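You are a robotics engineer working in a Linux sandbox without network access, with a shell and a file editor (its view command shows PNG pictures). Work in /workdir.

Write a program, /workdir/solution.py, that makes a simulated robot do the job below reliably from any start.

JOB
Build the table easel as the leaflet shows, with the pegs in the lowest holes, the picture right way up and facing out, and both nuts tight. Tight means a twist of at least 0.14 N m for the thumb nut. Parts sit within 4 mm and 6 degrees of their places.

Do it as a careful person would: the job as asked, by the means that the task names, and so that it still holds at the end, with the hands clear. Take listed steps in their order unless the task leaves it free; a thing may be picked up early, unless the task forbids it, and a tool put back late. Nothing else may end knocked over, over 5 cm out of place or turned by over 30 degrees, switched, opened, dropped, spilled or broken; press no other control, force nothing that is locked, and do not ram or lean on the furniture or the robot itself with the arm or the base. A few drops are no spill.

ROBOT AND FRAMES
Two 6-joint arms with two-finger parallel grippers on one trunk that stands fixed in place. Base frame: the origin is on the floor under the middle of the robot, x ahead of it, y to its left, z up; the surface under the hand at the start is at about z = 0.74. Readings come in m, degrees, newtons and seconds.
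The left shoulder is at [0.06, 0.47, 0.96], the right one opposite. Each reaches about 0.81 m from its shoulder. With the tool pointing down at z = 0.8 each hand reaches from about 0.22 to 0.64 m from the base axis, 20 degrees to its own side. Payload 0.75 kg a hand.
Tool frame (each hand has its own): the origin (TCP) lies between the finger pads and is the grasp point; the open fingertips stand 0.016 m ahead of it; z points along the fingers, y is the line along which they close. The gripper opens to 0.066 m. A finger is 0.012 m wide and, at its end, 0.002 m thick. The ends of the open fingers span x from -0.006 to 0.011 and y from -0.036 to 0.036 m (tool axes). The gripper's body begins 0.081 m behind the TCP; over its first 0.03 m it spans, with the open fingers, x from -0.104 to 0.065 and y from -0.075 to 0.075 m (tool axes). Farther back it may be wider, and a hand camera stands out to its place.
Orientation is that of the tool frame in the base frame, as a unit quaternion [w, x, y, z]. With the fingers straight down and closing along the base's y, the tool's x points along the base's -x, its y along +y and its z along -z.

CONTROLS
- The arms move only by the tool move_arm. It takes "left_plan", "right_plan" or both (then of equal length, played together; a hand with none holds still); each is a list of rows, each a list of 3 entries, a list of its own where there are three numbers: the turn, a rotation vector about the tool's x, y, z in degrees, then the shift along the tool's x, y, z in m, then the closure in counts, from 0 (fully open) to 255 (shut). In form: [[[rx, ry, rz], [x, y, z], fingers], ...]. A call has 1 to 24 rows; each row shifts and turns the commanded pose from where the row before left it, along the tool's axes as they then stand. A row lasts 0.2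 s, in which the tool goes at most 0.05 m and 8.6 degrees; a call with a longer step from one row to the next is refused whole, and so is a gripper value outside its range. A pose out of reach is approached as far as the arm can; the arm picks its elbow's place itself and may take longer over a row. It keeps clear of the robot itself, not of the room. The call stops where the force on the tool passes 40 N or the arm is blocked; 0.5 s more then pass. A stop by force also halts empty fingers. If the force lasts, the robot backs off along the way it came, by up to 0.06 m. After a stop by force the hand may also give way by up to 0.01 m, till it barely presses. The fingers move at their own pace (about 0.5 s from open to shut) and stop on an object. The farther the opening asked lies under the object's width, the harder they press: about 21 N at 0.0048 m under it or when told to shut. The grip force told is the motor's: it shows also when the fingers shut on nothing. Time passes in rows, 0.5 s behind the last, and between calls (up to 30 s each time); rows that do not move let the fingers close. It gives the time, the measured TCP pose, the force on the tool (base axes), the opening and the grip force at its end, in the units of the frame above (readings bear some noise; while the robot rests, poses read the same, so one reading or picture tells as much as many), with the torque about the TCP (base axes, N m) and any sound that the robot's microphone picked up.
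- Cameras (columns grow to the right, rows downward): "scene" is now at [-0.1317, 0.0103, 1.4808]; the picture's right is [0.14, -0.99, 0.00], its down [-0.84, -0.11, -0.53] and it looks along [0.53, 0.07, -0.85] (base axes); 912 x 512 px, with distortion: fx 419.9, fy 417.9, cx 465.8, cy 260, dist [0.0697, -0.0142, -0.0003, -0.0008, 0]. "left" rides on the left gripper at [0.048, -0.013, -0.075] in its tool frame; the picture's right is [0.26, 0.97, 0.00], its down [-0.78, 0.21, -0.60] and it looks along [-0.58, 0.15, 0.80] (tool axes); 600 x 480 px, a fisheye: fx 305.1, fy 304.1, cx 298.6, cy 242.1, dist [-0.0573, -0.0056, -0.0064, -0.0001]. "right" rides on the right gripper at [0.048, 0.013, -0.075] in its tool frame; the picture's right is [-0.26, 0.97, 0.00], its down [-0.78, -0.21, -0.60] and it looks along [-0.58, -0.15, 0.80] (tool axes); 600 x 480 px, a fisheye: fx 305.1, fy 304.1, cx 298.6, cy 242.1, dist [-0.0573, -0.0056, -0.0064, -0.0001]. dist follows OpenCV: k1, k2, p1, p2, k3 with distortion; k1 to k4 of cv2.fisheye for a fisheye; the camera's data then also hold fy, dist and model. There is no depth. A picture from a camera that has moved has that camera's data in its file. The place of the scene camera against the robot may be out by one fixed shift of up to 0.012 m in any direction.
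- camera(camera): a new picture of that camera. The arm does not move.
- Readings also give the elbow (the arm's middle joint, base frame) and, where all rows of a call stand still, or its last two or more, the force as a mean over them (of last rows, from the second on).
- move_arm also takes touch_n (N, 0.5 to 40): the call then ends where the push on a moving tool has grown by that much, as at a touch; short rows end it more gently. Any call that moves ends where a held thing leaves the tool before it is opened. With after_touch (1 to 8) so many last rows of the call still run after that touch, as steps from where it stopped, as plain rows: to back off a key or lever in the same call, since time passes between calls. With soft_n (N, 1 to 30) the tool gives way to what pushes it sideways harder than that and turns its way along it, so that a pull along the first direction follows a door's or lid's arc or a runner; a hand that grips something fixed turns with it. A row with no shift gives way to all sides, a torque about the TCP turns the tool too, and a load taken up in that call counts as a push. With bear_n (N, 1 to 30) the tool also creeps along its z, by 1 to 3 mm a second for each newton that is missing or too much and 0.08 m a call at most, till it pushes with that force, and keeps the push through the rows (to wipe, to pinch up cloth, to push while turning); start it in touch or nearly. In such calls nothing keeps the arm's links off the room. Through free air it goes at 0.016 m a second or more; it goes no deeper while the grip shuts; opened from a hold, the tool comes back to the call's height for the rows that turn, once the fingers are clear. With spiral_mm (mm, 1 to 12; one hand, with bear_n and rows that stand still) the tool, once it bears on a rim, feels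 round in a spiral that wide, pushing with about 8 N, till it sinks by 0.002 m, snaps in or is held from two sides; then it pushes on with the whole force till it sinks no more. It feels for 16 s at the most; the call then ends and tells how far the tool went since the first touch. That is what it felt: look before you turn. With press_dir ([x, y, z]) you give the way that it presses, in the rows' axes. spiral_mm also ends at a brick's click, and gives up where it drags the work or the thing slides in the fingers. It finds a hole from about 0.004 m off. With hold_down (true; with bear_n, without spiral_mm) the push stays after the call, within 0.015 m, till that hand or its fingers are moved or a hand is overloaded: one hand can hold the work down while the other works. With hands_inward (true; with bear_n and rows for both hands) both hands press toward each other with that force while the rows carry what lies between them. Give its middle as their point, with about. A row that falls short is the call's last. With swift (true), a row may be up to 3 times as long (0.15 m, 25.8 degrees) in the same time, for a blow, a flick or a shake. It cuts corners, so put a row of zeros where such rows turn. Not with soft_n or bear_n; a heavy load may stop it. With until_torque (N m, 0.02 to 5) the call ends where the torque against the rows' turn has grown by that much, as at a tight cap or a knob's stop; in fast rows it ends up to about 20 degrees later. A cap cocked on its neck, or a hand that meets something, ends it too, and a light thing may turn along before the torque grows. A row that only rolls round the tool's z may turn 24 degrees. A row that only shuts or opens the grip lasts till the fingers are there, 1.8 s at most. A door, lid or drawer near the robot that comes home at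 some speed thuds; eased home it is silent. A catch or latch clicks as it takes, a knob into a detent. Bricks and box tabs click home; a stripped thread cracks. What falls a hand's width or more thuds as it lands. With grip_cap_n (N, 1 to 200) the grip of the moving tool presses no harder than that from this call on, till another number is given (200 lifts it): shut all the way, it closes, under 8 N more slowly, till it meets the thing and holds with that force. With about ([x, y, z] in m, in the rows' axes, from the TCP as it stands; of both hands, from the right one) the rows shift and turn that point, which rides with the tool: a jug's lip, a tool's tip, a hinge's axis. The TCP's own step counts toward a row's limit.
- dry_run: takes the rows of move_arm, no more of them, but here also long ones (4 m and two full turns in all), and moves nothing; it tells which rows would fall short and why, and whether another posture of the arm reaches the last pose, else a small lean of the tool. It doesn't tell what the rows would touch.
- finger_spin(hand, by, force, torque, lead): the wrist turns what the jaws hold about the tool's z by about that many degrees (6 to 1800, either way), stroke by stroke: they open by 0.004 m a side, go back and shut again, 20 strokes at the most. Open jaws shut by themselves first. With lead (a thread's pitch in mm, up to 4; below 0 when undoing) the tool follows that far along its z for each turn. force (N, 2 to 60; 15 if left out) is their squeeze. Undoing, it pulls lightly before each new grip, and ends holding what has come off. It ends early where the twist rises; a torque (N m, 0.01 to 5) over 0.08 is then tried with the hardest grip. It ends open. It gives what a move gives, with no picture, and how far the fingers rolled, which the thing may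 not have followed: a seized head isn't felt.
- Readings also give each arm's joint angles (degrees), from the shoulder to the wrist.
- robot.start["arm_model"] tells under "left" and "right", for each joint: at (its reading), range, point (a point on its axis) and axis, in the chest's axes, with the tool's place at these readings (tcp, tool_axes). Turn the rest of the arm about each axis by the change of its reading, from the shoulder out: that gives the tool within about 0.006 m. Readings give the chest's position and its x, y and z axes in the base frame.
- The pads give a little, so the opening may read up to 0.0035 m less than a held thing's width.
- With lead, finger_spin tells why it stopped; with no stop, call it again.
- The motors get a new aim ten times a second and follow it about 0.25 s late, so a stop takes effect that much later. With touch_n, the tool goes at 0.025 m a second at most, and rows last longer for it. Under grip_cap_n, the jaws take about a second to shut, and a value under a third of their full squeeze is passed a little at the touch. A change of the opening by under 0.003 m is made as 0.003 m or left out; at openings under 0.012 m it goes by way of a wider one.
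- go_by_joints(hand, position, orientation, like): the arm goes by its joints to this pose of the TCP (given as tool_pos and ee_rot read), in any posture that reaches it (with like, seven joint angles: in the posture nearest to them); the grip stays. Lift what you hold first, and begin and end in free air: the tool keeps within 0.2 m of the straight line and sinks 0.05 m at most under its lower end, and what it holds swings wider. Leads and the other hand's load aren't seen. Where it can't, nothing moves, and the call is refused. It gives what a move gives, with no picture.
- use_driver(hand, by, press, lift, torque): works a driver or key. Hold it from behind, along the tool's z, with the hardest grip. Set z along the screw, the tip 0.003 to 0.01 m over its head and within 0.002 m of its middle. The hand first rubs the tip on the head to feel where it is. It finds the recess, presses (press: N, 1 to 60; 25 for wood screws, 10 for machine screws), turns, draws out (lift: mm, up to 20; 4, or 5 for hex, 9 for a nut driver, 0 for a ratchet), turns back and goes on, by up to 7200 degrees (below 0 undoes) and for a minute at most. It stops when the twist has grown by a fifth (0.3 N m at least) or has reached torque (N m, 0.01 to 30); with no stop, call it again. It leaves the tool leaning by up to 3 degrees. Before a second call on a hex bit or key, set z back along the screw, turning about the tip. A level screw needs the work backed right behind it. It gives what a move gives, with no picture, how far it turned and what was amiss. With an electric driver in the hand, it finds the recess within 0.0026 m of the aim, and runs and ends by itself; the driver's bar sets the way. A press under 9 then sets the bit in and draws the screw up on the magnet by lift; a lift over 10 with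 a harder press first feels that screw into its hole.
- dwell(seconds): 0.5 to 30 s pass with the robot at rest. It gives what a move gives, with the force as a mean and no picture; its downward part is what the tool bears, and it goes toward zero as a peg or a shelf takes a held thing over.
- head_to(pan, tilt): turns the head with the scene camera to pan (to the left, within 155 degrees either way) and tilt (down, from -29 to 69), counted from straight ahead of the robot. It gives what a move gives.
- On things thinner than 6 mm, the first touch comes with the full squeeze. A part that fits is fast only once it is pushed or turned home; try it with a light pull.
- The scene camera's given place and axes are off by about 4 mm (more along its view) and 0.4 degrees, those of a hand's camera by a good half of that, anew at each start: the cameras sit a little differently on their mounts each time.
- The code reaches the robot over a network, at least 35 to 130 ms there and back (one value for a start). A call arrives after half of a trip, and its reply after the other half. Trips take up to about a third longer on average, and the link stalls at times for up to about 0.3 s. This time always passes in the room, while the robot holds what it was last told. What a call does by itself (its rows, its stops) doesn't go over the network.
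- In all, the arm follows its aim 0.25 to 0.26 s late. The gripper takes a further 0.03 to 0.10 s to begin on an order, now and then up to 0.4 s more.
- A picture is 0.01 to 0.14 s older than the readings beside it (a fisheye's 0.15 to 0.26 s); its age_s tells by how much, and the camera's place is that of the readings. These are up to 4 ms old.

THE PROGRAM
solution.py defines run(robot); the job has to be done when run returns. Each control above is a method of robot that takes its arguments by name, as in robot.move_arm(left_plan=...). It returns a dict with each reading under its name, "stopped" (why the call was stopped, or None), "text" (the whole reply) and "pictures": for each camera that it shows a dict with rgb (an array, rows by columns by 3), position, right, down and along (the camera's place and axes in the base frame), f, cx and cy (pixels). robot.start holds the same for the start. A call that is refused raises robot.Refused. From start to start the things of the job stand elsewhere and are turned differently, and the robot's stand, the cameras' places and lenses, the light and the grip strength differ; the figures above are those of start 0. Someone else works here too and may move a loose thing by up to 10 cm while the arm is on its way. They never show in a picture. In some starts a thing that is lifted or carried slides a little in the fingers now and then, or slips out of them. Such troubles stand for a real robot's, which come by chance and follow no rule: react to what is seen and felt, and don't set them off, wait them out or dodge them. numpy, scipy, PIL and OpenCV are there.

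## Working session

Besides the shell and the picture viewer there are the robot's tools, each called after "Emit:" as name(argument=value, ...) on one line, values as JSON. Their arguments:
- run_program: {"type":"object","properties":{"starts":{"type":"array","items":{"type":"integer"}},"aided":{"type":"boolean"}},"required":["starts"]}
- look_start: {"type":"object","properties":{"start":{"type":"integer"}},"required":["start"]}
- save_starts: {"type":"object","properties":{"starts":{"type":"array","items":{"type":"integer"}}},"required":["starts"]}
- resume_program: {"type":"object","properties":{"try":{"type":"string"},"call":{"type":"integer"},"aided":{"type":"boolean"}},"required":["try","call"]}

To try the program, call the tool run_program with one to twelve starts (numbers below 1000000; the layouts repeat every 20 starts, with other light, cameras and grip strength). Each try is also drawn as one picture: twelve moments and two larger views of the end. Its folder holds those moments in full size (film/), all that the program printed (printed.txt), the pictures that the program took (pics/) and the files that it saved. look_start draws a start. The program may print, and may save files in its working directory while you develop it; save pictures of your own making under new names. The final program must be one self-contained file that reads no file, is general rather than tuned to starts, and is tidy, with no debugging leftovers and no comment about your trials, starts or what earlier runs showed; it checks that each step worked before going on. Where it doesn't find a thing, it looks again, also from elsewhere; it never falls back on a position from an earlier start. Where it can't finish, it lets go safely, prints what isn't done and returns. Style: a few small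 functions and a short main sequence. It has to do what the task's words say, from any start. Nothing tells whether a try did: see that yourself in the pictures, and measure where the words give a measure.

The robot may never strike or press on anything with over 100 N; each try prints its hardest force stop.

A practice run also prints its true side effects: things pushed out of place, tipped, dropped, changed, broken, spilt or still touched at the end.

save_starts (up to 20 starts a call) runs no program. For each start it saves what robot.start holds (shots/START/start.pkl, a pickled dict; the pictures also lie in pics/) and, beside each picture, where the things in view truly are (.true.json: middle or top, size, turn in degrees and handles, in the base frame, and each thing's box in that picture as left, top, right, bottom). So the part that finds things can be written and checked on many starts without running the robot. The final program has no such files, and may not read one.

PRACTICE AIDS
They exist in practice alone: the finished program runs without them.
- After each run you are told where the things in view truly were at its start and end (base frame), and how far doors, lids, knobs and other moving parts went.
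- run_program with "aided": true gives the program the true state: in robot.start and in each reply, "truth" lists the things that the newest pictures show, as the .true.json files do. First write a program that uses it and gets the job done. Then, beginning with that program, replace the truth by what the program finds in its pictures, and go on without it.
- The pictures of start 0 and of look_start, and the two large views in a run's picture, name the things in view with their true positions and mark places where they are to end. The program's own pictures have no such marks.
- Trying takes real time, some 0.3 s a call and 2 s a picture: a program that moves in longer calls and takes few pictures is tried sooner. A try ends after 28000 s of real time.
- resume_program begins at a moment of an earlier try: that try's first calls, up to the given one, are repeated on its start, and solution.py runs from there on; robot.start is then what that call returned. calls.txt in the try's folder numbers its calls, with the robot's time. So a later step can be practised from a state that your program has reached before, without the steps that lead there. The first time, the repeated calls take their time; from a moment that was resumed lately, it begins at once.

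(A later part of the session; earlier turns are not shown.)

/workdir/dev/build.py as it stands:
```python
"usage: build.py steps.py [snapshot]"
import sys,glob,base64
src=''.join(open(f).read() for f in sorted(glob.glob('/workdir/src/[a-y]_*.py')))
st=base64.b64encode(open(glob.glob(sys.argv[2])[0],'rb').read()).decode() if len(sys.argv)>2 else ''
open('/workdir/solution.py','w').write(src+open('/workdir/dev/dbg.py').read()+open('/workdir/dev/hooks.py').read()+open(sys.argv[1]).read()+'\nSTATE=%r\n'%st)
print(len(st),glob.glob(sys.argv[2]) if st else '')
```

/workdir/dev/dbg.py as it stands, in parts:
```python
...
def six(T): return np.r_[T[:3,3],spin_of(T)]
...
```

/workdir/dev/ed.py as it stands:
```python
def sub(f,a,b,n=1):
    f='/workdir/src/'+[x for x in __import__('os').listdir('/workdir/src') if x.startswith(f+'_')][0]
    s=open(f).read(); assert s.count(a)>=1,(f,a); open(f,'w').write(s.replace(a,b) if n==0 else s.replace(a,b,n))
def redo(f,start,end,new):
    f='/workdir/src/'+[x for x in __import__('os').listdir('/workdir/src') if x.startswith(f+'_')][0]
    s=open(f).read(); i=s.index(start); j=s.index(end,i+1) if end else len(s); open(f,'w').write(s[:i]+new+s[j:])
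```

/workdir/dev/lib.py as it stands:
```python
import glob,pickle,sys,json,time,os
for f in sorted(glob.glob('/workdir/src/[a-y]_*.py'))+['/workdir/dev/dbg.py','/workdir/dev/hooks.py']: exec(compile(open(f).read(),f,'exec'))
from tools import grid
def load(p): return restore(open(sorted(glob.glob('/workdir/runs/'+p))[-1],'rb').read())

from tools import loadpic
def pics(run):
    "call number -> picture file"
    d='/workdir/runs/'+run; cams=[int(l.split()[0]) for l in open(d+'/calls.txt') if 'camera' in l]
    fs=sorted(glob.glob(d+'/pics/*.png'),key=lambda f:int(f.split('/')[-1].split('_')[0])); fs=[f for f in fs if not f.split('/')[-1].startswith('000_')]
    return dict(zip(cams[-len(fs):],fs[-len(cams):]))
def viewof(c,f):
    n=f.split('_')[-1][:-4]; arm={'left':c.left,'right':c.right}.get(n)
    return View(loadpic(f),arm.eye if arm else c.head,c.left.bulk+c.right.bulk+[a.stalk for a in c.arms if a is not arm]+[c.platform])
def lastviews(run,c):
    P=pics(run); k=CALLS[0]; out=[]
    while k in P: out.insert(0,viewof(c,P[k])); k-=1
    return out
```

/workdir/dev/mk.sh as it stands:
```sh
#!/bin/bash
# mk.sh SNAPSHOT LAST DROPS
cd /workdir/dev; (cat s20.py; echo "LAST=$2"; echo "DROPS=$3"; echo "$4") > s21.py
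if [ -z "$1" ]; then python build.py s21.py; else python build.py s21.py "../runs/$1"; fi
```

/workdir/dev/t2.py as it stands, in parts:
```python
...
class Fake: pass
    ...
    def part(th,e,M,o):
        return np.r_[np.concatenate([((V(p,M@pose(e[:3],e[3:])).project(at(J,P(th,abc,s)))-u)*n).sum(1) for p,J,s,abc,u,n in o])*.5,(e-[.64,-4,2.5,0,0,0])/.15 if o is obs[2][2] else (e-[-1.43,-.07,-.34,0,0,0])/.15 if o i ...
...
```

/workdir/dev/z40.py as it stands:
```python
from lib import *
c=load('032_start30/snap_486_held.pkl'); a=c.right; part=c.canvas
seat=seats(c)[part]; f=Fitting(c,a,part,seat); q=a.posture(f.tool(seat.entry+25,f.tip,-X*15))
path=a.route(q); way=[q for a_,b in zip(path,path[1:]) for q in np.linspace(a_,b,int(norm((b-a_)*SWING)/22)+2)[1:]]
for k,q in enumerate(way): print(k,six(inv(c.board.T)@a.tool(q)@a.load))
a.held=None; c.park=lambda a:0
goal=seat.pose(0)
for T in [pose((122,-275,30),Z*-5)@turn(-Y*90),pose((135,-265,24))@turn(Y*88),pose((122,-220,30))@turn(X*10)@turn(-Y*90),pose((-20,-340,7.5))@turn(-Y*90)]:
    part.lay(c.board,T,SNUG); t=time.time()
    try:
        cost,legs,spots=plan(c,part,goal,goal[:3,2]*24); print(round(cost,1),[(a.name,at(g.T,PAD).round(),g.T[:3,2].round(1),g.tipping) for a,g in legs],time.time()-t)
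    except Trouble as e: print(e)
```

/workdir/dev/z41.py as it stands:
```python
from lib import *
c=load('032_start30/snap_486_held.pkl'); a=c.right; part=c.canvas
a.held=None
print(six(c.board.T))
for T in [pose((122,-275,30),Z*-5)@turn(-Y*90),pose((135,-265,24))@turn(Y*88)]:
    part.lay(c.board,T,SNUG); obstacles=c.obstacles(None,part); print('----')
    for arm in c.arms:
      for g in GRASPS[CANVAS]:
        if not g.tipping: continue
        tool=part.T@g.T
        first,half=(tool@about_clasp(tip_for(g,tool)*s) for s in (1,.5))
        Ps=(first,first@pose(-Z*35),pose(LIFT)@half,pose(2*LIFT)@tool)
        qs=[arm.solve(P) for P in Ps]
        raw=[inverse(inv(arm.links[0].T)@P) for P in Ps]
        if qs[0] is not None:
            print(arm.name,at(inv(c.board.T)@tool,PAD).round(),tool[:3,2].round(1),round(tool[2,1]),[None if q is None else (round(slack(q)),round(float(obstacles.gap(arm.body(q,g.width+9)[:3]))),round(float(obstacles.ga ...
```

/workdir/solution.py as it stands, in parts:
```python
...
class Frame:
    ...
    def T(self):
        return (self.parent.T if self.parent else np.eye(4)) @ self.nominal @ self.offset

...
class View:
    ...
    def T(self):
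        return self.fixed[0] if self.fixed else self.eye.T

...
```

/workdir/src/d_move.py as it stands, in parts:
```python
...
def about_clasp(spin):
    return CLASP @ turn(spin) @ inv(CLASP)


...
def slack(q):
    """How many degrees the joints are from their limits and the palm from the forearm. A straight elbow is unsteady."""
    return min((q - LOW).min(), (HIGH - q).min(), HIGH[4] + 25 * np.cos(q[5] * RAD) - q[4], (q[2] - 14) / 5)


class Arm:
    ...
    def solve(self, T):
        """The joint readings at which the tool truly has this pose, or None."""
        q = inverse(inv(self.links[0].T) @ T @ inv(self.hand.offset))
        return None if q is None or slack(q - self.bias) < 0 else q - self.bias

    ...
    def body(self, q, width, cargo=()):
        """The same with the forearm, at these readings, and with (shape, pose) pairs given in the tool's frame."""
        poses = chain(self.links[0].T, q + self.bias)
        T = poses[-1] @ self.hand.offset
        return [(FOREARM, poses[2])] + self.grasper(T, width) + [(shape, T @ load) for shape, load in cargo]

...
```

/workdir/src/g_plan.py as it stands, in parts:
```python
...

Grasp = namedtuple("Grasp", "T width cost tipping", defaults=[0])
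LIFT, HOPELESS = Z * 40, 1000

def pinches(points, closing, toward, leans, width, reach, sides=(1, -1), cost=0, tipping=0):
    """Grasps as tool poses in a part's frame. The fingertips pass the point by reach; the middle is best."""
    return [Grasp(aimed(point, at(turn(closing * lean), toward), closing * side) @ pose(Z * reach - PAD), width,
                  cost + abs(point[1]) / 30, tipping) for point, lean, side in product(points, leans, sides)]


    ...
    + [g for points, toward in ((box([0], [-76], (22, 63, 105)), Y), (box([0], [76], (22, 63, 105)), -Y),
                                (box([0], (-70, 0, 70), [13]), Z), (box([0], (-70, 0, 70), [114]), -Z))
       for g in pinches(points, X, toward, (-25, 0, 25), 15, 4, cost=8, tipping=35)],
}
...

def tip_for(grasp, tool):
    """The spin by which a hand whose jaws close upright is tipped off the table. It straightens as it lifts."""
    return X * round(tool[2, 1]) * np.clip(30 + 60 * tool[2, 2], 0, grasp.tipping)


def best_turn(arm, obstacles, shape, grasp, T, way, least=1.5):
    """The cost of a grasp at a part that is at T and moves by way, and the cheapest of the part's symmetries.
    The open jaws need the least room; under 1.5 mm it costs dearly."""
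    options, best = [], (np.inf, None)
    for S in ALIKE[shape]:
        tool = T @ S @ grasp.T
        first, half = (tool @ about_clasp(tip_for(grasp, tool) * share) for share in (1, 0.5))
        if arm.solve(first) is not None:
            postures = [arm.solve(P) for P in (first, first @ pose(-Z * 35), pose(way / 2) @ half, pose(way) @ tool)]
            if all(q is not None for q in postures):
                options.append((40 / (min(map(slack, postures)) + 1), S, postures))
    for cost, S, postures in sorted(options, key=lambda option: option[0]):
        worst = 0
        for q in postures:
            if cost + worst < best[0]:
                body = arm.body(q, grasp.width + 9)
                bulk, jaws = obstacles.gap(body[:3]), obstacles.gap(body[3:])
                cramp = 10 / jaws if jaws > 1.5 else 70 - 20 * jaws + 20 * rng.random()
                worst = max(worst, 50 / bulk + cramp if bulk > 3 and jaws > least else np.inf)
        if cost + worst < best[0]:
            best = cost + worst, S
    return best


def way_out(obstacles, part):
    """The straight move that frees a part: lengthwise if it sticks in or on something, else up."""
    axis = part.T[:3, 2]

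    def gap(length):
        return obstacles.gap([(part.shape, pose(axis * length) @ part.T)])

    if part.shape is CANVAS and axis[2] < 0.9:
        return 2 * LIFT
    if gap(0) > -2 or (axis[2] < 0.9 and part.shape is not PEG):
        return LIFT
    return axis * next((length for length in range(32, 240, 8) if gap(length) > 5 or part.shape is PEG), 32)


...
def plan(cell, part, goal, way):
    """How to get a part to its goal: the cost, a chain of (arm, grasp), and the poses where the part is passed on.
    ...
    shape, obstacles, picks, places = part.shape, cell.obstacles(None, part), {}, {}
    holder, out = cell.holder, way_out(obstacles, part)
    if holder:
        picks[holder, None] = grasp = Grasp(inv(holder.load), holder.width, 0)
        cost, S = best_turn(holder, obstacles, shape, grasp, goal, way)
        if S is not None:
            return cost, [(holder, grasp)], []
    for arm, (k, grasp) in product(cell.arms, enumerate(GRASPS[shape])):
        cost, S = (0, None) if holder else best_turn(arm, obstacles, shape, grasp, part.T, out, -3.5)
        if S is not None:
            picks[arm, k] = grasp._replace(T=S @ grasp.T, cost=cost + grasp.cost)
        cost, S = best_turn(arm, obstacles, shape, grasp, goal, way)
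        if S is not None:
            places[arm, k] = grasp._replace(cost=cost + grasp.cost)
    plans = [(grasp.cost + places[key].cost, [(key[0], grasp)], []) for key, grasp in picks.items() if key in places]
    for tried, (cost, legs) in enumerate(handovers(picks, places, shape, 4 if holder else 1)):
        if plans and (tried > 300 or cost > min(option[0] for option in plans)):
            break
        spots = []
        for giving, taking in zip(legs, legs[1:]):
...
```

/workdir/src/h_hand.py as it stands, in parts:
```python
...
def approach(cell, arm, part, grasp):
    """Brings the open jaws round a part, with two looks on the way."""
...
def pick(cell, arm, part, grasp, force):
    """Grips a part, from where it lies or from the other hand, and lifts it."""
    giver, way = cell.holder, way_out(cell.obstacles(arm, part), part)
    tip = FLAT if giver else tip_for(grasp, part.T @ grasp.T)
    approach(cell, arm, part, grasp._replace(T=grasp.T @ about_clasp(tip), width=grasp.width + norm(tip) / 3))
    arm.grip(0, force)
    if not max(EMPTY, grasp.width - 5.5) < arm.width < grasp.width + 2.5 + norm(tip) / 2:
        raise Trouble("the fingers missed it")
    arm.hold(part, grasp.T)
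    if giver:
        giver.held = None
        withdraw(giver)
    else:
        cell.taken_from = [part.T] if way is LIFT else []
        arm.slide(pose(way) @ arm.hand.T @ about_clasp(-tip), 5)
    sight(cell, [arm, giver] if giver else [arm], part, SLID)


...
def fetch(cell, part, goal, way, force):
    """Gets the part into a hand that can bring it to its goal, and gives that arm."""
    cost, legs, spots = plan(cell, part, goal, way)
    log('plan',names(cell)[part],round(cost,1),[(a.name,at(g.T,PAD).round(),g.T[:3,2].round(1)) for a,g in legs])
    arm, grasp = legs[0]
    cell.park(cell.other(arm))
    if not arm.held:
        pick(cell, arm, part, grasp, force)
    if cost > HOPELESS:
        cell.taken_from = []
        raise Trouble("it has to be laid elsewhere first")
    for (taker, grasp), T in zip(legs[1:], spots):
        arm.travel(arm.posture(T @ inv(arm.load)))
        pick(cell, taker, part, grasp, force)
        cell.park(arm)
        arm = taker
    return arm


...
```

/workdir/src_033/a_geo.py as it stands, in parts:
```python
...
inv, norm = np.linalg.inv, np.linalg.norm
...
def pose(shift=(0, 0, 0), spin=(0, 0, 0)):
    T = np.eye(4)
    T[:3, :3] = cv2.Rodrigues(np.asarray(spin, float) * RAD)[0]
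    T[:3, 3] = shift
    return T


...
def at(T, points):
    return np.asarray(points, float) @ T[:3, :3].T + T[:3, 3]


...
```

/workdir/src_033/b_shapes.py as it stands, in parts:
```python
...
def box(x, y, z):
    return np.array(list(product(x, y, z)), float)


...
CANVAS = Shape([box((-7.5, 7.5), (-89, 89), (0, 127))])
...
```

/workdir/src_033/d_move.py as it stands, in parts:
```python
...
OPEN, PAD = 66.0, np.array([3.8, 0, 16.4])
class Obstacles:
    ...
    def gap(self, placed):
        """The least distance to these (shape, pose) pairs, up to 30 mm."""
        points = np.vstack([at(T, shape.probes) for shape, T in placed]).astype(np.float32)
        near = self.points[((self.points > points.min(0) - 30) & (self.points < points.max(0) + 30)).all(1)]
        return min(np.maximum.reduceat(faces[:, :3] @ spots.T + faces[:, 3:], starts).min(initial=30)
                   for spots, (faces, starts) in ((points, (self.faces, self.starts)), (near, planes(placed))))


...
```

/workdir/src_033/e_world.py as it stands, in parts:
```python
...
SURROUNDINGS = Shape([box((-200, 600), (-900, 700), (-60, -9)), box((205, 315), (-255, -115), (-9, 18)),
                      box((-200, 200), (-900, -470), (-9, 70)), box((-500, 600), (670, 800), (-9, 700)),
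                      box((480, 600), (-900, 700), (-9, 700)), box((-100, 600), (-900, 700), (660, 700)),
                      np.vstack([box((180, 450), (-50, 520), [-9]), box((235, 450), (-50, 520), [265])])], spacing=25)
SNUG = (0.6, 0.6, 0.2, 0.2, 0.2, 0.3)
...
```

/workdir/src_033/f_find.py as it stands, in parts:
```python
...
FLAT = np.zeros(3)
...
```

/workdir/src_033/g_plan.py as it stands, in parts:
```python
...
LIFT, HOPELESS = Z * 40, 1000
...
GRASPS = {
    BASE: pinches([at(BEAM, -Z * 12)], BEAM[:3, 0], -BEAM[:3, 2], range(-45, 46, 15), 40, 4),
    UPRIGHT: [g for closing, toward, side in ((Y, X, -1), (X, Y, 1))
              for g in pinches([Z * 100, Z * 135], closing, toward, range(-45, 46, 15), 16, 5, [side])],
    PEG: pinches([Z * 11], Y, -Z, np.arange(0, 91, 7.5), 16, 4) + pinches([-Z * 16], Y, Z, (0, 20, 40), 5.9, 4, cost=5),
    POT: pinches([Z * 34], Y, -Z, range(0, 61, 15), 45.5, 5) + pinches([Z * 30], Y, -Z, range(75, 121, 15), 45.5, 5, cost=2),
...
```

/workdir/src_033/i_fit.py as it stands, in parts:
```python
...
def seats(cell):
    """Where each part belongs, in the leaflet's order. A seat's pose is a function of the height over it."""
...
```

View /workdir/v/a.png

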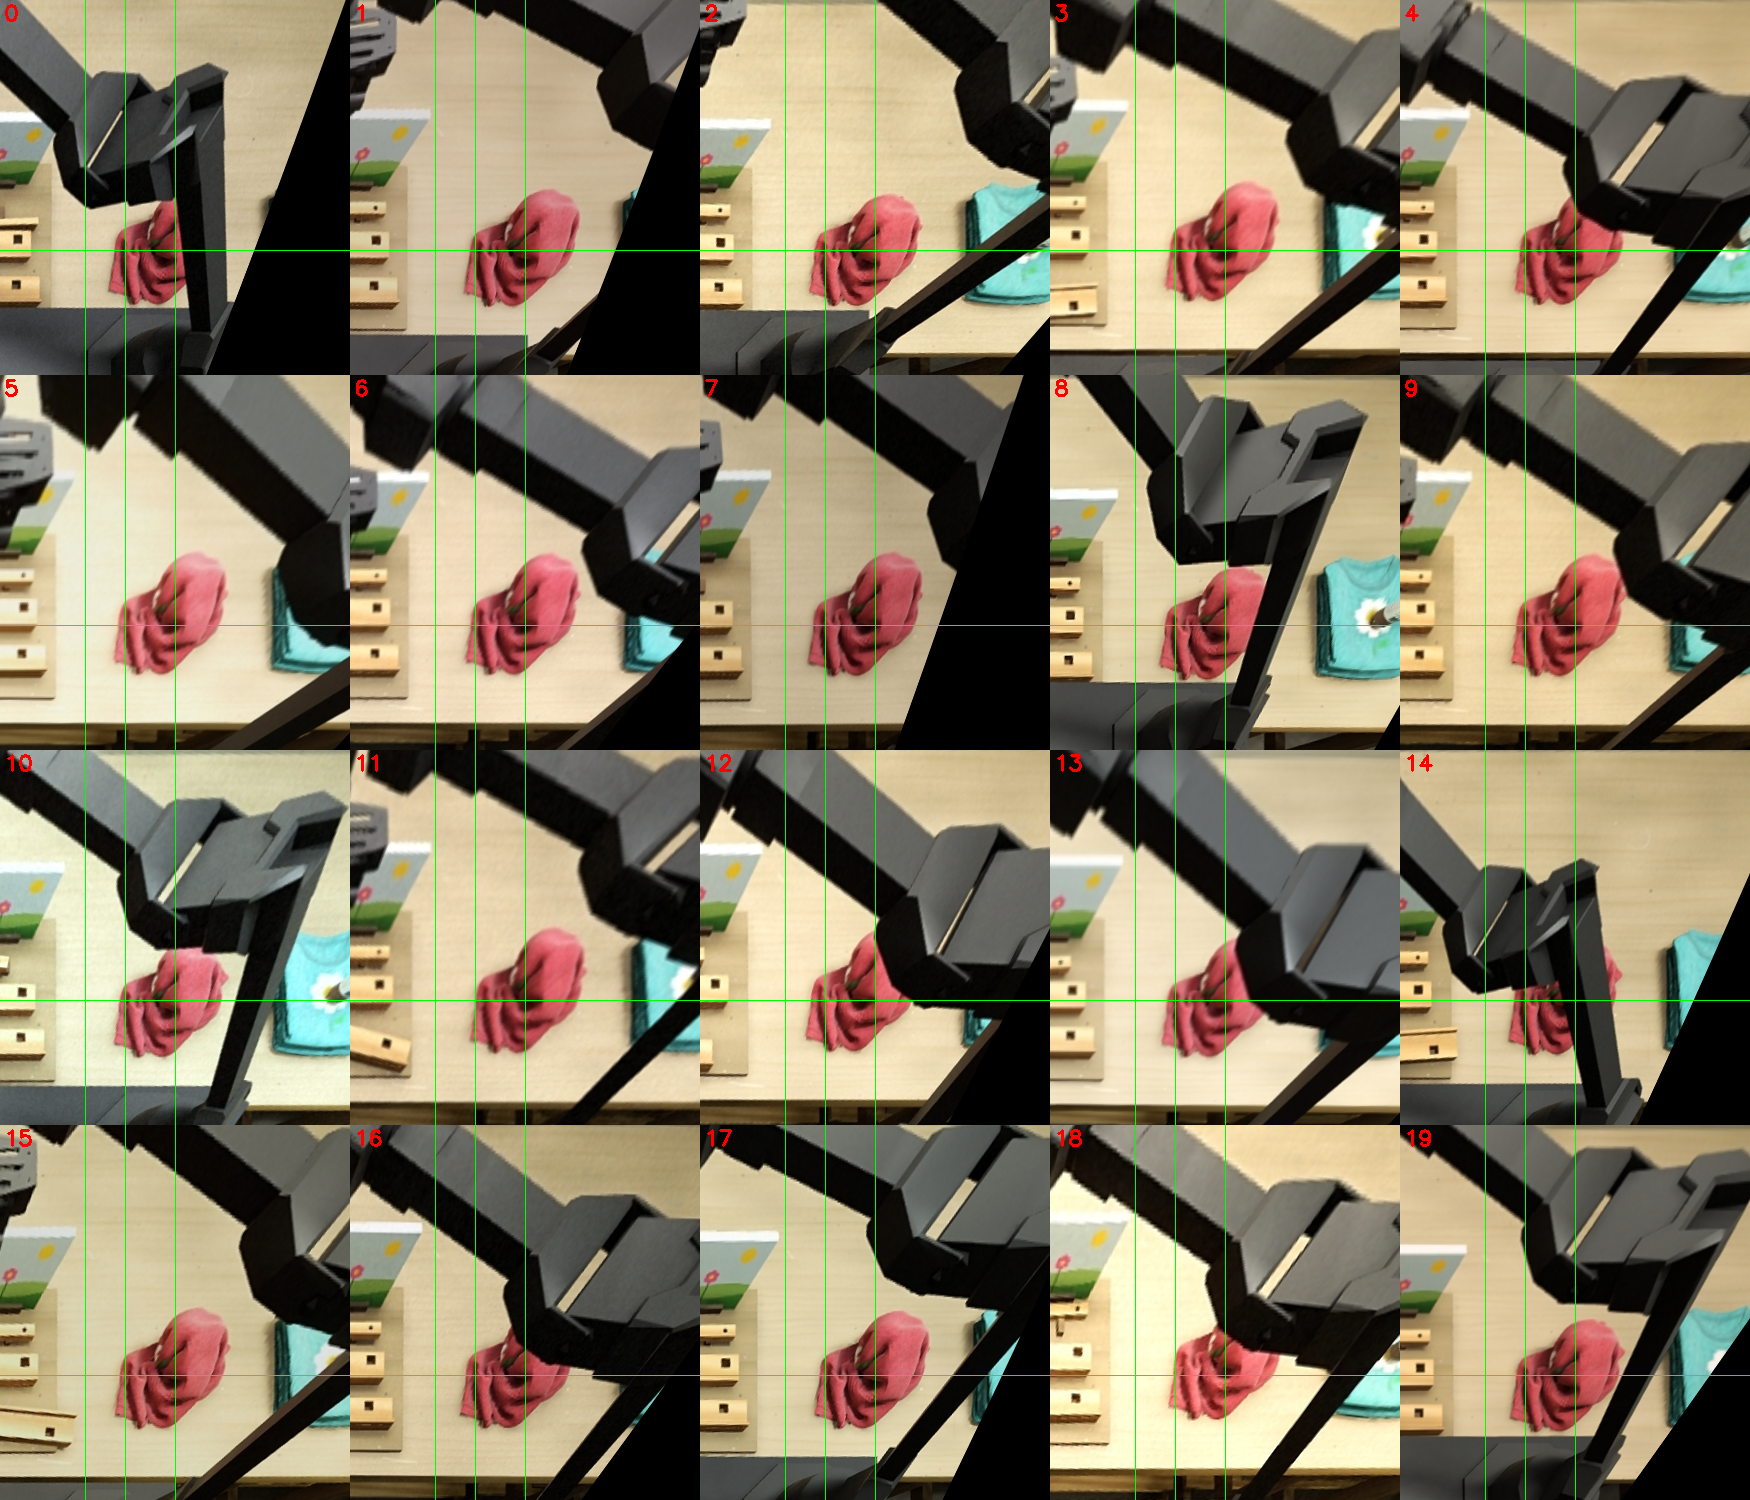

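```bash
cd /workdir/dev; export OMP_NUM_THREADS=1; cat > e21.py <<'E'
from ed import *
sub('e','''                      box((-200, 200), (-900, -470), (-9, 70)), box((-500, 600), (670, 800), (-9, 700)),
                      box((480, 600), (-900, 700), (-9, 700)), box((-100, 600), (-900, 700), (660, 700)),
''','''                      box((-500, 600), (670, 800), (-9, 700)), box((480, 600), (-900, 700), (-9, 700)),
                      box((-100, 600), (-900, 700), (660, 700)),
                      np.vstack([box((-200, 110), (-900, -520), (-9, 10)), box((-200, 110), (-900, -590), [75])]),
''')
E
python e21.py; python z40.py | tail -4; python z41.py | grep -E "^right.*(0.9|1\. ) +-?0\. \]|---" | grep " -3[34]"
```

```text
36.6 [('right', array([  0., -72.,  20.]), array([ 0. ,  0.9, -0.4]), 35)] 5.422103404998779
38.8 [('right', array([  0., -72., 107.]), array([0. , 0.9, 0.4]), 35), ('left', array([  0.,  76., 110.]), array([ 0. , -0.9, -0.4]), 0)] 6.52706241607666
no grasp serves
no grasp serves
right [  95. -345.   30.] [ 0.5  0.9 -0. ] 1 [(22, 16, 17), (22, 29, 30), (22, 23, 30), (22, 14, 30)] [ -3.  41. 126. 117.  84. -78.]
right [  95. -345.   30.] [ 0.5  0.9 -0. ] -1 [(22, 16, 17), (20, 30, 30), (23, 23, 30), (23, 16, 30)] [ -2.  40. 127. 117.  84. 101.]
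right [  94. -345.   30.] [ 0.1  1.  -0. ] 1 [(18, 16, 17), (19, 18, 30), (18, 22, 30), (18, 0, 30)] [ -6.  47. 105.  89.  90. -62.]
right [  94. -345.   30.] [ 0.1  1.  -0. ] -1 [(19, 16, 17), (19, 18, 30), (19, 22, 30), (19, 0, 30)] [ -6.  46. 107.  89.  90. 117.]
right [  92. -345.   30.] [-0.3  0.9  0. ] 1 [(14, 16, 17), (14, 24, 30), (12, 27, 30), (9, 30, 30)] [ -3.  57.  80.  73. 106. -49.]
right [  92. -345.   30.] [-0.3  0.9  0. ] -1 [(14, 16, 17), (14, 23, 30), (13, 27, 30), (2, 26, 30)] [ -4.  56.  82.  72. 106. 130.]
right [  55. -342.   30.] [ 0.5  0.9 -0. ] 1 [(17, 16, 15), (13, 30, 21), (16, 20, 26), (16, 16, 30)] [ -2.  39. 134. 118.  87. -84.]
right [  55. -342.   30.] [ 0.5  0.9 -0. ] -1 [(16, 16, 13), (12, 30, 21), (14, 20, 26), (15, 19, 30)] [ -2.  39. 136. 118.  87.  95.]
right [  53. -341.   30.] [ 0.1  1.  -0. ] 1 [(20, 16, 17), (21, 24, 30), (20, 23, 28), (20, 0, 30)] [ -6.  44. 115.  89.  90. -68.]
right [  53. -341.   30.] [ 0.1  1.  -0. ] -1 [(21, 16, 17), (21, 24, 30), (21, 24, 28), (20, 0, 30)] [ -6.  43. 117.  89.  90. 110.]
right [  51. -341.   30.] [-0.3  0.9  0. ] 1 [(16, 16, 17), (16, 26, 30), (16, 25, 30), (15, 13, 30)] [ -3.  52.  92.  71. 103. -56.]
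right [  51. -341.   30.] [-0.3  0.9  0. ] -1 [(17, 16, 17), (16, 25, 30), (16, 24, 30), (7, 8, 30)] [ -3.  51.  94.  71. 103. 123.]
right [  13. -338.   30.] [ 0.5  0.9 -0. ] 1 [(9, 16, -7), (5, 29, 17), (7, 18, 26), (8, 18, 30)] [ -2.  39. 142. 118.  90. -91.]
right [  13. -338.   30.] [ 0.5  0.9 -0. ] -1 [(7, 16, -7), (3, 29, 17), (6, 18, 25), (7, 21, 30)] [ -1.  39. 144. 119.  91.  88.]
right [  11. -338.   30.] [ 0.1  1.  -0. ] 1 [(22, 16, -6), (23, 26, 24), (22, 23, 27), (22, 2, 30)] [ -6.  41. 124.  89.  90. -75.]
right [  11. -338.   30.] [ 0.1  1.  -0. ] -1 [(23, 16, -6), (22, 26, 24), (23, 24, 28), (22, 3, 30)] [ -6.  41. 126.  89.  90. 104.]
right [   9. -338.   30.] [-0.3  0.9  0. ] 1 [(19, 16, -5), (18, 29, 20), (18, 27, 27), (18, 10, 30)] [ -3.  47. 103.  70. 101. -63.]
right [   9. -338.   30.] [-0.3  0.9  0. ] -1 [(19, 16, -5), (19, 26, 20), (19, 26, 26), (12, 8, 30)] [ -3.  47. 105.  69. 101. 116.]
right [ 155. -337.   25.] [-0.4  0.9 -0. ] -1 [(2, 10, 11), (2, 27, 28), None, None] [ -2.  71.  49.  75. 112. 146.]
right [ 155. -337.   25.] [-0.4  0.9 -0. ] 1 [(1, 10, 11), (0, 27, 28), None, None] [ -1.  73.  45.  76. 113. -32.]
right [ 159. -337.   25.] [0.4 0.9 0. ] -1 [(19, 10, 11), (20, 27, 28), (19, 20, 30), (19, 9, 30)] [ -2.  47. 109. 112.  81. 111.]
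right [ 159. -337.   25.] [0.4 0.9 0. ] 1 [(18, 10, 11), (19, 28, 28), (19, 21, 30), (19, 7, 30)] [ -2.  47. 107. 111.  81. -68.]
right [ 200. -337.   26.] [0.4 0.9 0. ] -1 [(17, 11, 15), (18, 29, 30), (17, 20, 30), (16, 10, 30)] [ -2.  50.  98. 111.  79. 117.]
right [ 200. -337.   26.] [0.4 0.9 0. ] 1 [(16, 11, 16), (17, 29, 30), (17, 22, 30), (15, 8, 30)] [ -2.  51.  96. 110.  78. -61.]
right [ 242. -337.   28.] [0.4 0.9 0. ] -1 [(14, 13, 21), (15, 30, 30), (14, 22, 30), (11, 18, 30)] [ -2.  55.  87. 109.  76. 125.]
right [ 242. -337.   28.] [0.4 0.9 0. ] 1 [(14, 13, 23), (15, 30, 30), (13, 24, 30), (11, 18, 30)] [ -2.  55.  84. 109.  76. -54.]
```

```bash
cd /workdir/dev; export OMP_NUM_THREADS=1; python - <<'E'
from ed import *
sub('g','return 2 * LIFT','return 2.5 * LIFT')
E
./mk.sh 032_start30/snap_486_held.pkl 7 "[('canvas',6,0)]"
```

```text
448880 ['../runs/032_start30/snap_486_held.pkl']
```

Emit:
resume_program(try="032_start30", call=486, aided=true)

```text
start 30: the program ran to its end; ended at 1133 s after 179 calls; force stops 0; side effects: none; picture: runs/034_start30/film.png
truly, at the start (base frame, m): easel upright middle [0.378, 0.215, 0.769], turned -90.0 degrees; ledge peg middle [0.428, 0.393, 0.777], turned -90.0 degrees; easel upright middle [0.378, 0.265, 0.769], turned -90.0 degrees; ledge peg middle [0.428, 0.337, 0.777], turned -90.0 degrees; canvas ledge middle [0.293, -0.215, 0.761], turned -90.0 degrees; flower canvas middle [0.514, -0.215, 0.812], turned -90.0 degrees; canvas clamp bar middle [0.377, -0.215, 0.762], turned -90.0 degrees; easel head rail middle [0.452, -0.168, 0.763], turned 81.0 degrees; blue dipper pot middle [0.519, 0.387, 0.772], turned 41.0 degrees; thumb nut middle [0.258, 0.373, 0.756],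 turned 131.0 degrees; thumb nut middle [0.317, 0.44, 0.756], turned -170.0 degrees; easel base middle [0.419, 0.05, 0.776], turned -90.0 degrees; easel work board middle [0.389, 0.05, 0.764], turned -90.0 degrees; blue tray middle [0.649, -0.135, 0.752], turned -90.0 degrees; easel leaflet middle [0.694, 0.304, 0.873], turned -87.0 degrees
truly, at the end (base frame, m): easel upright middle [0.451, -0.01, 0.898], turned 90.0 degrees; ledge peg middle [0.435, 0.109, 0.83], turned 62.0 degrees; easel upright middle [0.451, 0.11, 0.898], turned 90.0 degrees; ledge peg middle [0.435, -0.011, 0.83], turned -84.0 degrees; canvas ledge middle [0.433, 0.049, 0.85], turned -90.0 degrees; flower canvas middle [0.678, -0.24, 0.764], turned -104.0 degrees; canvas clamp bar middle [0.378, -0.215, 0.762], turned -90.0 degrees; easel head rail middle [0.452, -0.168, 0.763], turned 81.0 degrees; blue dipper pot middle [0.34, 0.049, 0.779], turned -48.0 degrees; thumb nut middle [0.258, 0.373, 0.756], turned 131.0 degrees; thumb nut middle [0.317, 0.44, 0.756], turned -170.0 degrees; painted red t-shirt middle [0.377, -0.566, 0.772], its own corners (two of the hem, then the upper outer ends) [[0.298, -0.57, 0.741], [0.37, -0.562, 0.741], [0.426, -0.664, 0.741], [0.322, -0.489, 0.741]], the middle of its top edge [0.461, -0.588, 0.745], 21% lying open; fabric paint middle [0.374, -0.86, 0.831], turned -90.0 degrees
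[486 0s] ===== pot
[486 0s] ===== up0
[486 0s] ===== up1
[486 0s] ===== peg0
[486 0s] ===== peg1
[486 0s] ===== ledge
[486 0s] ===== canvas
[487 790s] ===== drop [ 211.09 -227.42  141.22    6.77    0.32  -13.84]
[488 791s] !! None
Trouble with the canvas: it slipped.
Trouble with the canvas: no grasp serves.
Trouble with the canvas: no grasp serves.
Trouble with the canvas: no grasp serves.
Trouble with the canvas: no grasp serves.
Trouble with the canvas: no grasp serves.
Trouble with the canvas: no grasp serves.
Trouble with the canvas: no grasp serves.
Trouble with the canvas: no grasp serves.
Trouble with the canvas: no grasp serves.
Trouble with the canvas: no grasp serves.
Trouble with the canvas: no grasp serves.
Not done: the canvas could not be put in
Not done: the canvas is not in its place.
Not done: the clamp bar is not in its place.
Not done: the head rail is not in its place.
Not done: a thumb nut is not in its place.
Not done: a thumb nut is not in its place.
[665 1133s] done Mon Dec 28 20:52:55 2026
```

```bash
cd /workdir; grep -v "^.*look \[" runs/034_start30/log.txt | cut -c1-200 | head -50; ls runs/034_start30 | grep -E "snap|look" | head -30
```

```text
[486 0s] ===== pot Mon Dec 28 20:47:50 2026 cpu 1 rss 98
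[486 0s] ===== up0 Mon Dec 28 20:47:50 2026 cpu 1 rss 98
[486 0s] ===== up1 Mon Dec 28 20:47:50 2026 cpu 1 rss 98
[486 0s] ===== peg0 Mon Dec 28 20:47:50 2026 cpu 1 rss 98
[486 0s] ===== peg1 Mon Dec 28 20:47:50 2026 cpu 1 rss 98
[486 0s] ===== ledge Mon Dec 28 20:47:50 2026 cpu 1 rss 98
[486 0s] ===== canvas Mon Dec 28 20:47:50 2026 cpu 1 rss 98
[486 0s] plan canvas 6.3 [('right', array([  0., -77., 111.]), array([-0. ,  0.9, -0.5]))]
[487 790s] ===== drop [ 211.09 -227.42  141.22    6.77    0.32  -13.84] of 41
[488 791s] !! None ['heard: thud']
[491 794s] truth easel upright [ 60.53 -55.55 147.56] None 8
[491 794s] truth ledge peg [44.3  63.42 79.56] None 85
[491 794s] truth easel upright [ 60.3   64.45 147.56] None 8
[491 794s] truth ledge peg [ 44.53 -56.58  79.56] None 85
[491 794s] truth canvas ledge [42.42  3.41 99.56] None 5
[491 794s] truth flower canvas [ 287.97 -285.12   13.56] None 92
[491 794s] truth canvas clamp bar [ -12.08 -260.69   11.56] None 0
[491 794s] truth easel head rail [  61.83 -213.55   12.56] None 6
[491 794s] truth blue dipper pot [-50.58   3.24  28.56] None 0
[491 794s] truth thumb nut [-133.2   327.08    5.56] None 0
[491 794s] truth thumb nut [-74.33 394.19   5.56] None 0
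[491 794s] truth blue tray [ 258.77 -179.17    1.56] None 0
[491 794s] truth painted red t-shirt [ -12.41 -611.69   21.56] None None
[491 794s] truth easel base [29.42  4.39 25.56] None 0
[491 794s] TROUBLE it slipped
[506 819s] meadow [np.float64(-0.95), 0.4, np.float64(0.95), 0.4]
[506 819s] locate canvas 0.76 [ 228.22 -275.52   17.71   18.33   91.17   -3.66]
[506 819s] TROUBLE no grasp serves
[522 865s] TROUBLE no grasp serves
[536 889s] TROUBLE no grasp serves
[561 935s] meadow [np.float64(-1.0), 0.4, np.float64(1.0), 0.4]
[561 935s] locate canvas 0.78 [ 228.51 -276.04   17.63   18.07   91.32   -3.26]
[561 935s] TROUBLE no grasp serves
[575 978s] TROUBLE no grasp serves
[589 1003s] TROUBLE no grasp serves
[603 1028s] TROUBLE no grasp serves
[617 1051s] TROUBLE no grasp serves
[631 1075s] TROUBLE no grasp serves
[645 1099s] TROUBLE no grasp serves
[659 1122s] TROUBLE no grasp serves
[659 1122s] GAVE UP the canvas could not be put in
[664 1133s]   end pot [-0.2   0.72 -0.09  1.05 -0.9   0.15]
[664 1133s]   end up0 [-0.36 -0.5  -0.1   0.01  0.19  0.49]
[664 1133s]   end up1 [ 0.37 -0.12 -0.5  -0.04  0.16  0.06]
[664 1133s]   end peg0 [-0.59  0.2   1.39 -1.   -1.35 -1.14]
[664 1133s]   end peg1 [-0.36  0.26  1.02  0.77 -1.61 -0.24]
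[664 1133s]   end ledge [ 0.33 -0.57  0.14 -0.1  -2.99  0.05]
[664 1133s]   end canvas [ 262.47 -290.19 -118.83   17.9    82.24   -1.9 ]
[664 1133s]   end clamp [ -44.7  -264.95 -228.74   -0.06   -8.4    -0.13]
[664 1133s]   end rail [  21.22 -219.04 -253.09  -14.16    8.22  169.64]
look_0501.jpg
look_0506.jpg
look_0522.jpg
look_0536.jpg
look_0550.jpg
look_0555.jpg
look_0561.jpg
look_0575.jpg
look_0589.jpg
look_0603.jpg
look_0617.jpg
look_0631.jpg
look_0645.jpg
look_0659.jpg
snap_486_held.pkl
snap_491_trouble.pkl
snap_506_trouble.pkl
snap_522_trouble.pkl
snap_536_trouble.pkl
snap_561_trouble.pkl
snap_575_trouble.pkl
snap_589_trouble.pkl
snap_603_trouble.pkl
snap_617_trouble.pkl
snap_631_trouble.pkl
snap_645_trouble.pkl
snap_659_trouble.pkl
snap_665_end.pkl
```

View /workdir/runs/034_start30/film.png

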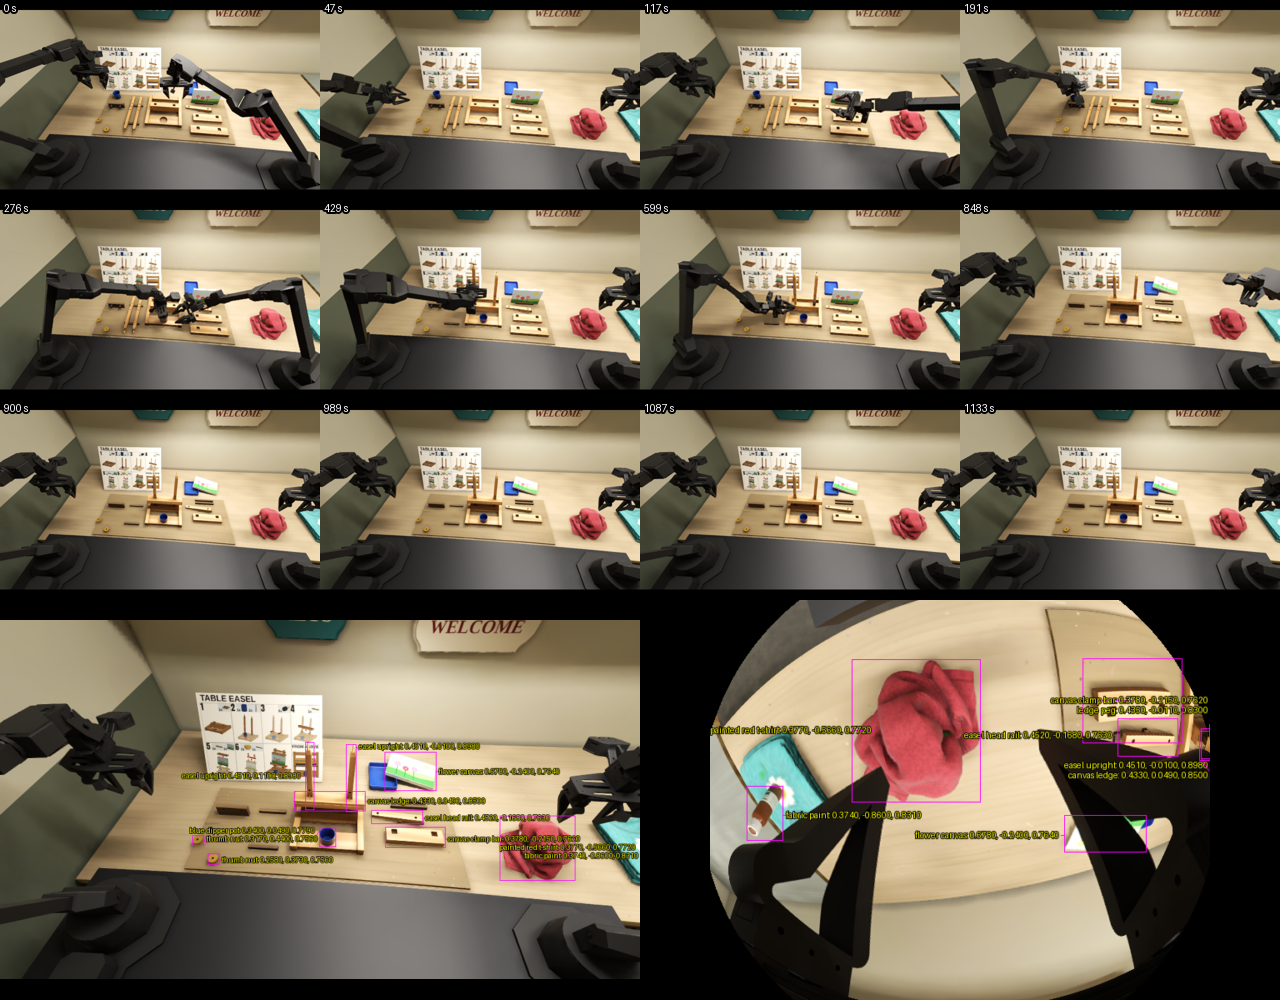

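```bash
cd /workdir/dev; export OMP_NUM_THREADS=1; cat > e22.py <<'E'
from ed import *
sub('g','Grasp = namedtuple("Grasp", "T width cost tipping", defaults=[0])','Grasp = namedtuple("Grasp", "T width cost tips tip", defaults=[[0], 0])')
sub('g','sides=(1, -1), cost=0, tipping=0):','sides=(1, -1), cost=0, tips=(0,)):')
sub('g','cost + abs(point[1]) / 30, tipping) for','cost + abs(point[1]) / 30, tips) for')
sub('g','cost=8, tipping=35)],','cost=8, tips=(0, 15, -15, 30, -30, 38, -38, 46, -46))],')
sub('g','box([0], (-70, 0, 70), [13]), Z), (box([0], (-70, 0, 70), [114]), -Z))','box([0], range(-70, 71, 35), [13]), Z), (box([0], range(-70, 71, 35), [114]), -Z))')
redo('g','def tip_for(','def best_turn(','')
sub('g','about_clasp(tip_for(grasp, tool) * share)','about_clasp(X * grasp.tip * share)')
sub('g','''        cost, S = (0, None) if holder else best_turn(arm, obstacles, shape, grasp, part.T, out, -3.5)
        if S is not None:
            picks[arm, k] = grasp._replace(T=S @ grasp.T, cost=cost + grasp.cost)
''','''        for tip in [] if holder else grasp.tips:
            cost, S = best_turn(arm, obstacles, shape, grasp._replace(tip=tip), part.T, out, -3.5)
            cost += grasp.cost + abs(tip) / 3
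            if cost < (picks[arm, k].cost if (arm, k) in picks else np.inf):
                picks[arm, k] = grasp._replace(T=S @ grasp.T, cost=cost, tip=tip)
''')
sub('h','''    tip = FLAT if giver else tip_for(grasp, part.T @ grasp.T)
    approach(cell, arm, part, grasp._replace(T=grasp.T @ about_clasp(tip), width=grasp.width + norm(tip) / 3))
''','''    approach(cell, arm, part, grasp._replace(T=grasp.T @ about_clasp(X * grasp.tip), width=grasp.width + abs(grasp.tip) / 3))
''')
sub('h','norm(tip) / 2:','abs(grasp.tip) / 2:')
sub('h','about_clasp(-tip), 5)','about_clasp(-X * grasp.tip), 5)')
sub('h',"g.T[:3,2].round(1)) for a,g in legs])","g.T[:3,2].round(1),g.tip) for a,g in legs])")
sub('g','''body = arm.body(q, grasp.width + 9)''','''body = arm.body(q, grasp.width + 9 + abs(grasp.tip) / 5)''')
E
python e22.py; sed -i 's/g.tipping/g.tip/' z40.py; python z40.py | tail -4; cat > z42.py <<'E'
from lib import *
c=load(sys.argv[1]); part=c.canvas; goal=seats(c)[part].pose(0); t=time.time()
print(six(inv(c.board.T)@part.T))
obstacles=c.obstacles(None,part)
for arm in c.arms:
  for g in GRASPS[CANVAS]:
    for tip in g.tips[1:]:
        tool=part.T@g.T; first,half=(tool@about_clasp(X*tip*s) for s in (1,.5))
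        qs=[arm.solve(P) for P in (first,first@pose(-Z*35),pose(1.25*LIFT)@half,pose(2.5*LIFT)@tool)]
        if qs[0] is None: continue
        G=[None if q is None else (round(slack(q)),round(float(obstacles.gap(arm.body(q,g.width+9+abs(tip)/5)[:3]))),round(float(obstacles.gap(arm.body(q,g.width+9+abs(tip)/5)[3:])))) for q in qs]
        if G[0][1]>0 and G[0][2]>-5: print(arm.name,at(inv(c.board.T)@tool,PAD).round(),tool[:3,2].round(1),tip,G)
try:
    cost,legs,spots=plan(c,part,goal,goal[:3,2]*24); print(round(cost,1),[(a.name,at(g.T,PAD).round(),g.T[:3,2].round(1),g.tip) for a,g in legs],time.time()-t)
except Trouble as e: print(e)
E
python z42.py 034_start30/snap_561_trouble.pkl
```

```text
43.6 [('right', array([  0., -72.,  63.]), array([0., 1., 0.]), -30)] 4.661280632019043
47.5 [('right', array([  0., -72.,  63.]), array([0., 1., 0.]), -38)] 8.212188243865967
55.8 [('left', array([  0.,  68., 110.]), array([ 0. , -0.4, -0.9]), 38), ('right', array([  0., -77., 110.]), array([ 0. ,  0.8, -0.6]), 0)] 4.062934875488281
no grasp serves
[ 228.51 -276.04   17.63   18.07   91.32   -3.26]
right [ 233. -350.    5.] [0.2 1.  0.2] -46 [(8, 3, -4), (12, 24, 17), (6, 9, 27), (2, 16, 30)]
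right [ 233. -350.    5.] [0.2 1.  0.2] 46 [(7, 2, -4), (11, 23, 17), (5, 9, 29), (1, 16, 30)]
right [ 234. -351.    5.] [0.6 0.8 0.1] -46 [(13, 6, -4), (14, 27, 18), (17, 12, 27), (13, 5, 30)]
right [ 234. -351.    5.] [0.6 0.8 0.1] 46 [(15, 5, -4), (16, 27, 18), (16, 11, 27), (12, 2, 30)]
right [ 229. -347.    6.] [ 1.  -0.2 -0.1] -46 [(6, 5, -1), (7, 29, 21), (18, 9, 24), (18, 18, 30)]
right [ 229. -347.    6.] [ 1.  -0.2 -0.1] 46 [(6, 5, -1), (7, 28, 21), (18, 9, 23), (18, 17, 30)]
right [ 228. -349.    5.] [ 0.8 -0.6 -0.1] -46 [(13, 8, 0), (14, 30, 22), (14, 13, 27), (13, 21, 30)]
right [ 228. -349.    5.] [ 0.8 -0.6 -0.1] 46 [(7, 8, 0), (7, 30, 21), (14, 13, 26), (13, 19, 30)]
right [ 237. -314.   11.] [ 1.  -0.2 -0.1] -46 [(9, 6, 5), (10, 29, 22), (17, 13, 26), (17, 21, 30)]
right [ 237. -314.   11.] [ 1.  -0.2 -0.1] 46 [(7, 6, 5), (7, 28, 23), (17, 12, 26), (17, 20, 30)]
right [ 236. -315.   11.] [ 0.8 -0.6 -0.1] -38 [(12, 1, 4), (13, 19, 14), (12, 11, 27), (9, 25, 30)]
right [ 236. -315.   11.] [ 0.8 -0.6 -0.1] -46 [(12, 13, 6), (12, 30, 20), (12, 16, 30), (9, 25, 30)]
right [ 236. -315.   11.] [ 0.8 -0.6 -0.1] 38 [(12, 1, 5), (13, 19, 15), (12, 11, 26), (10, 26, 30)]
right [ 236. -315.   11.] [ 0.8 -0.6 -0.1] 46 [(4, 13, 6), (4, 30, 20), (13, 16, 30), (10, 26, 30)]
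right [ 245. -280.   17.] [ 1.  -0.2 -0.1] -38 [(14, 4, -2), (16, 19, 9), (15, 9, 27), (15, 26, 30)]
right [ 245. -280.   17.] [ 1.  -0.2 -0.1] -46 [(13, 14, 0), (14, 30, 12), (15, 14, 30), (15, 26, 30)]
right [ 245. -280.   17.] [ 1.  -0.2 -0.1] 38 [(15, 2, 3), (16, 19, 9), (16, 9, 24), (15, 26, 30)]
right [ 244. -281.   16.] [ 0.8 -0.6 -0.1] -46 [(10, 17, -3), (10, 30, 11), (9, 21, 30), (5, 8, 30)]
right [ 244. -281.   16.] [ 0.8 -0.6 -0.1] 46 [(0, 17, -3), (1, 30, 11), (10, 18, 30), (5, 9, 30)]
55.8 [('right', array([  0., -37.,  17.]), array([ 0. , -0.4,  0.9]), -46), ('left', array([  0.,  77., 109.]), array([ 0. , -0.7, -0.7]), 0)] 4.3509202003479
```

```bash
cd /workdir/dev; export OMP_NUM_THREADS=1; python - <<'E'
from ed import *
sub('g','defaults=[[0], 0]','defaults=[(0,), 0]')
E
./mk.sh 032_start30/snap_486_held.pkl 7 "[('canvas',6,0)]"
```

```text
448880 ['../runs/032_start30/snap_486_held.pkl']
```

Emit:
resume_program(try="032_start30", call=486, aided=true)

```text
start 30: the program ran to its end; ended at 1228 s after 209 calls; force stops 0; side effects: easel canvas on the floor; picture: runs/035_start30/film.png
truly, at the start (base frame, m): easel upright middle [0.378, 0.215, 0.769], turned -90.0 degrees; ledge peg middle [0.428, 0.393, 0.777], turned -90.0 degrees; easel upright middle [0.378, 0.265, 0.769], turned -90.0 degrees; ledge peg middle [0.428, 0.337, 0.777], turned -90.0 degrees; canvas ledge middle [0.293, -0.215, 0.761], turned -90.0 degrees; flower canvas middle [0.514, -0.215, 0.812], turned -90.0 degrees; canvas clamp bar middle [0.377, -0.215, 0.762], turned -90.0 degrees; easel head rail middle [0.452, -0.168, 0.763], turned 81.0 degrees; blue dipper pot middle [0.519, 0.387, 0.772], turned 41.0 degrees; thumb nut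 middle [0.258, 0.373, 0.756], turned 131.0 degrees; thumb nut middle [0.317, 0.44, 0.756], turned -170.0 degrees; easel base middle [0.419, 0.05, 0.776], turned -90.0 degrees; easel work board middle [0.389, 0.05, 0.764], turned -90.0 degrees; blue tray middle [0.649, -0.135, 0.752], turned -90.0 degrees; easel leaflet middle [0.694, 0.304, 0.873], turned -87.0 degrees
truly, at the end (base frame, m): easel upright middle [0.452, -0.01, 0.897], turned 90.0 degrees; easel upright middle [0.451, 0.11, 0.897], turned 90.0 degrees; ledge peg middle [0.436, -0.011, 0.83], turned -84.0 degrees; canvas ledge middle [0.434, 0.049, 0.85], turned -90.0 degrees; flower canvas middle [0.221, -0.153, 0.043], turned -17.0 degrees; canvas clamp bar middle [0.378, -0.215, 0.762], turned -90.0 degrees; easel head rail middle [0.452, -0.168, 0.763], turned 81.0 degrees; blue dipper pot middle [0.341, 0.049, 0.779], turned -47.0 degrees; thumb nut middle [0.258, 0.373, 0.756], turned 131.0 degrees; thumb nut middle [0.317, 0.44, 0.756], turned -170.0 degrees; painted red t-shirt middle [0.377, -0.566, 0.772], its own corners (two of the hem, then the upper outer ends) [[0.298, -0.57, 0.741], [0.37, -0.562, 0.741], [0.426, -0.664, 0.741], [0.322, -0.489, 0.741]], the middle of its top edge [0.461, -0.588, 0.745], 21% lying open; fabric paint middle [0.374, -0.86, 0.831], turned -90.0 degrees
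[486 0s] ===== pot
[486 0s] ===== up0
[486 0s] ===== up1
[486 0s] ===== peg0
[486 0s] ===== peg1
[486 0s] ===== ledge
[486 0s] ===== canvas
[487 790s] ===== drop [ 210.77 -227.77  140.43    6.44    0.28  -13.69]
[488 791s] !! None
Trouble with the canvas: it slipped.
Trouble with the canvas: it is not where it was.
Trouble with the canvas: it is not where it was.
Trouble with the canvas: it is not where it was.
Trouble with the canvas: it is not where it was.
Trouble with the canvas: it is not where it was.
Trouble with the canvas: it is not where it was.
Trouble with the canvas: it is not where it was.
Trouble with the canvas: it is not where it was.
Trouble with the canvas: it is not where it was.
Trouble with the canvas: it is not where it was.
Trouble with the canvas: it is not where it was.
Not done: the canvas could not be put in
[690 1220s] !! stopped in row 14 (left hand): the held thing left the tool; the commanded pose is now the measured one
[691 1221s] !! None
Not done: the canvas is not in its place.
Not done: the clamp bar is not in its place.
Not done: the head rail is not in its place.
Not done: a thumb nut is not in its place.
Not done: a thumb nut is not in its place.
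[695 1228s] done Mon Dec 28 21:13:17 2026
```

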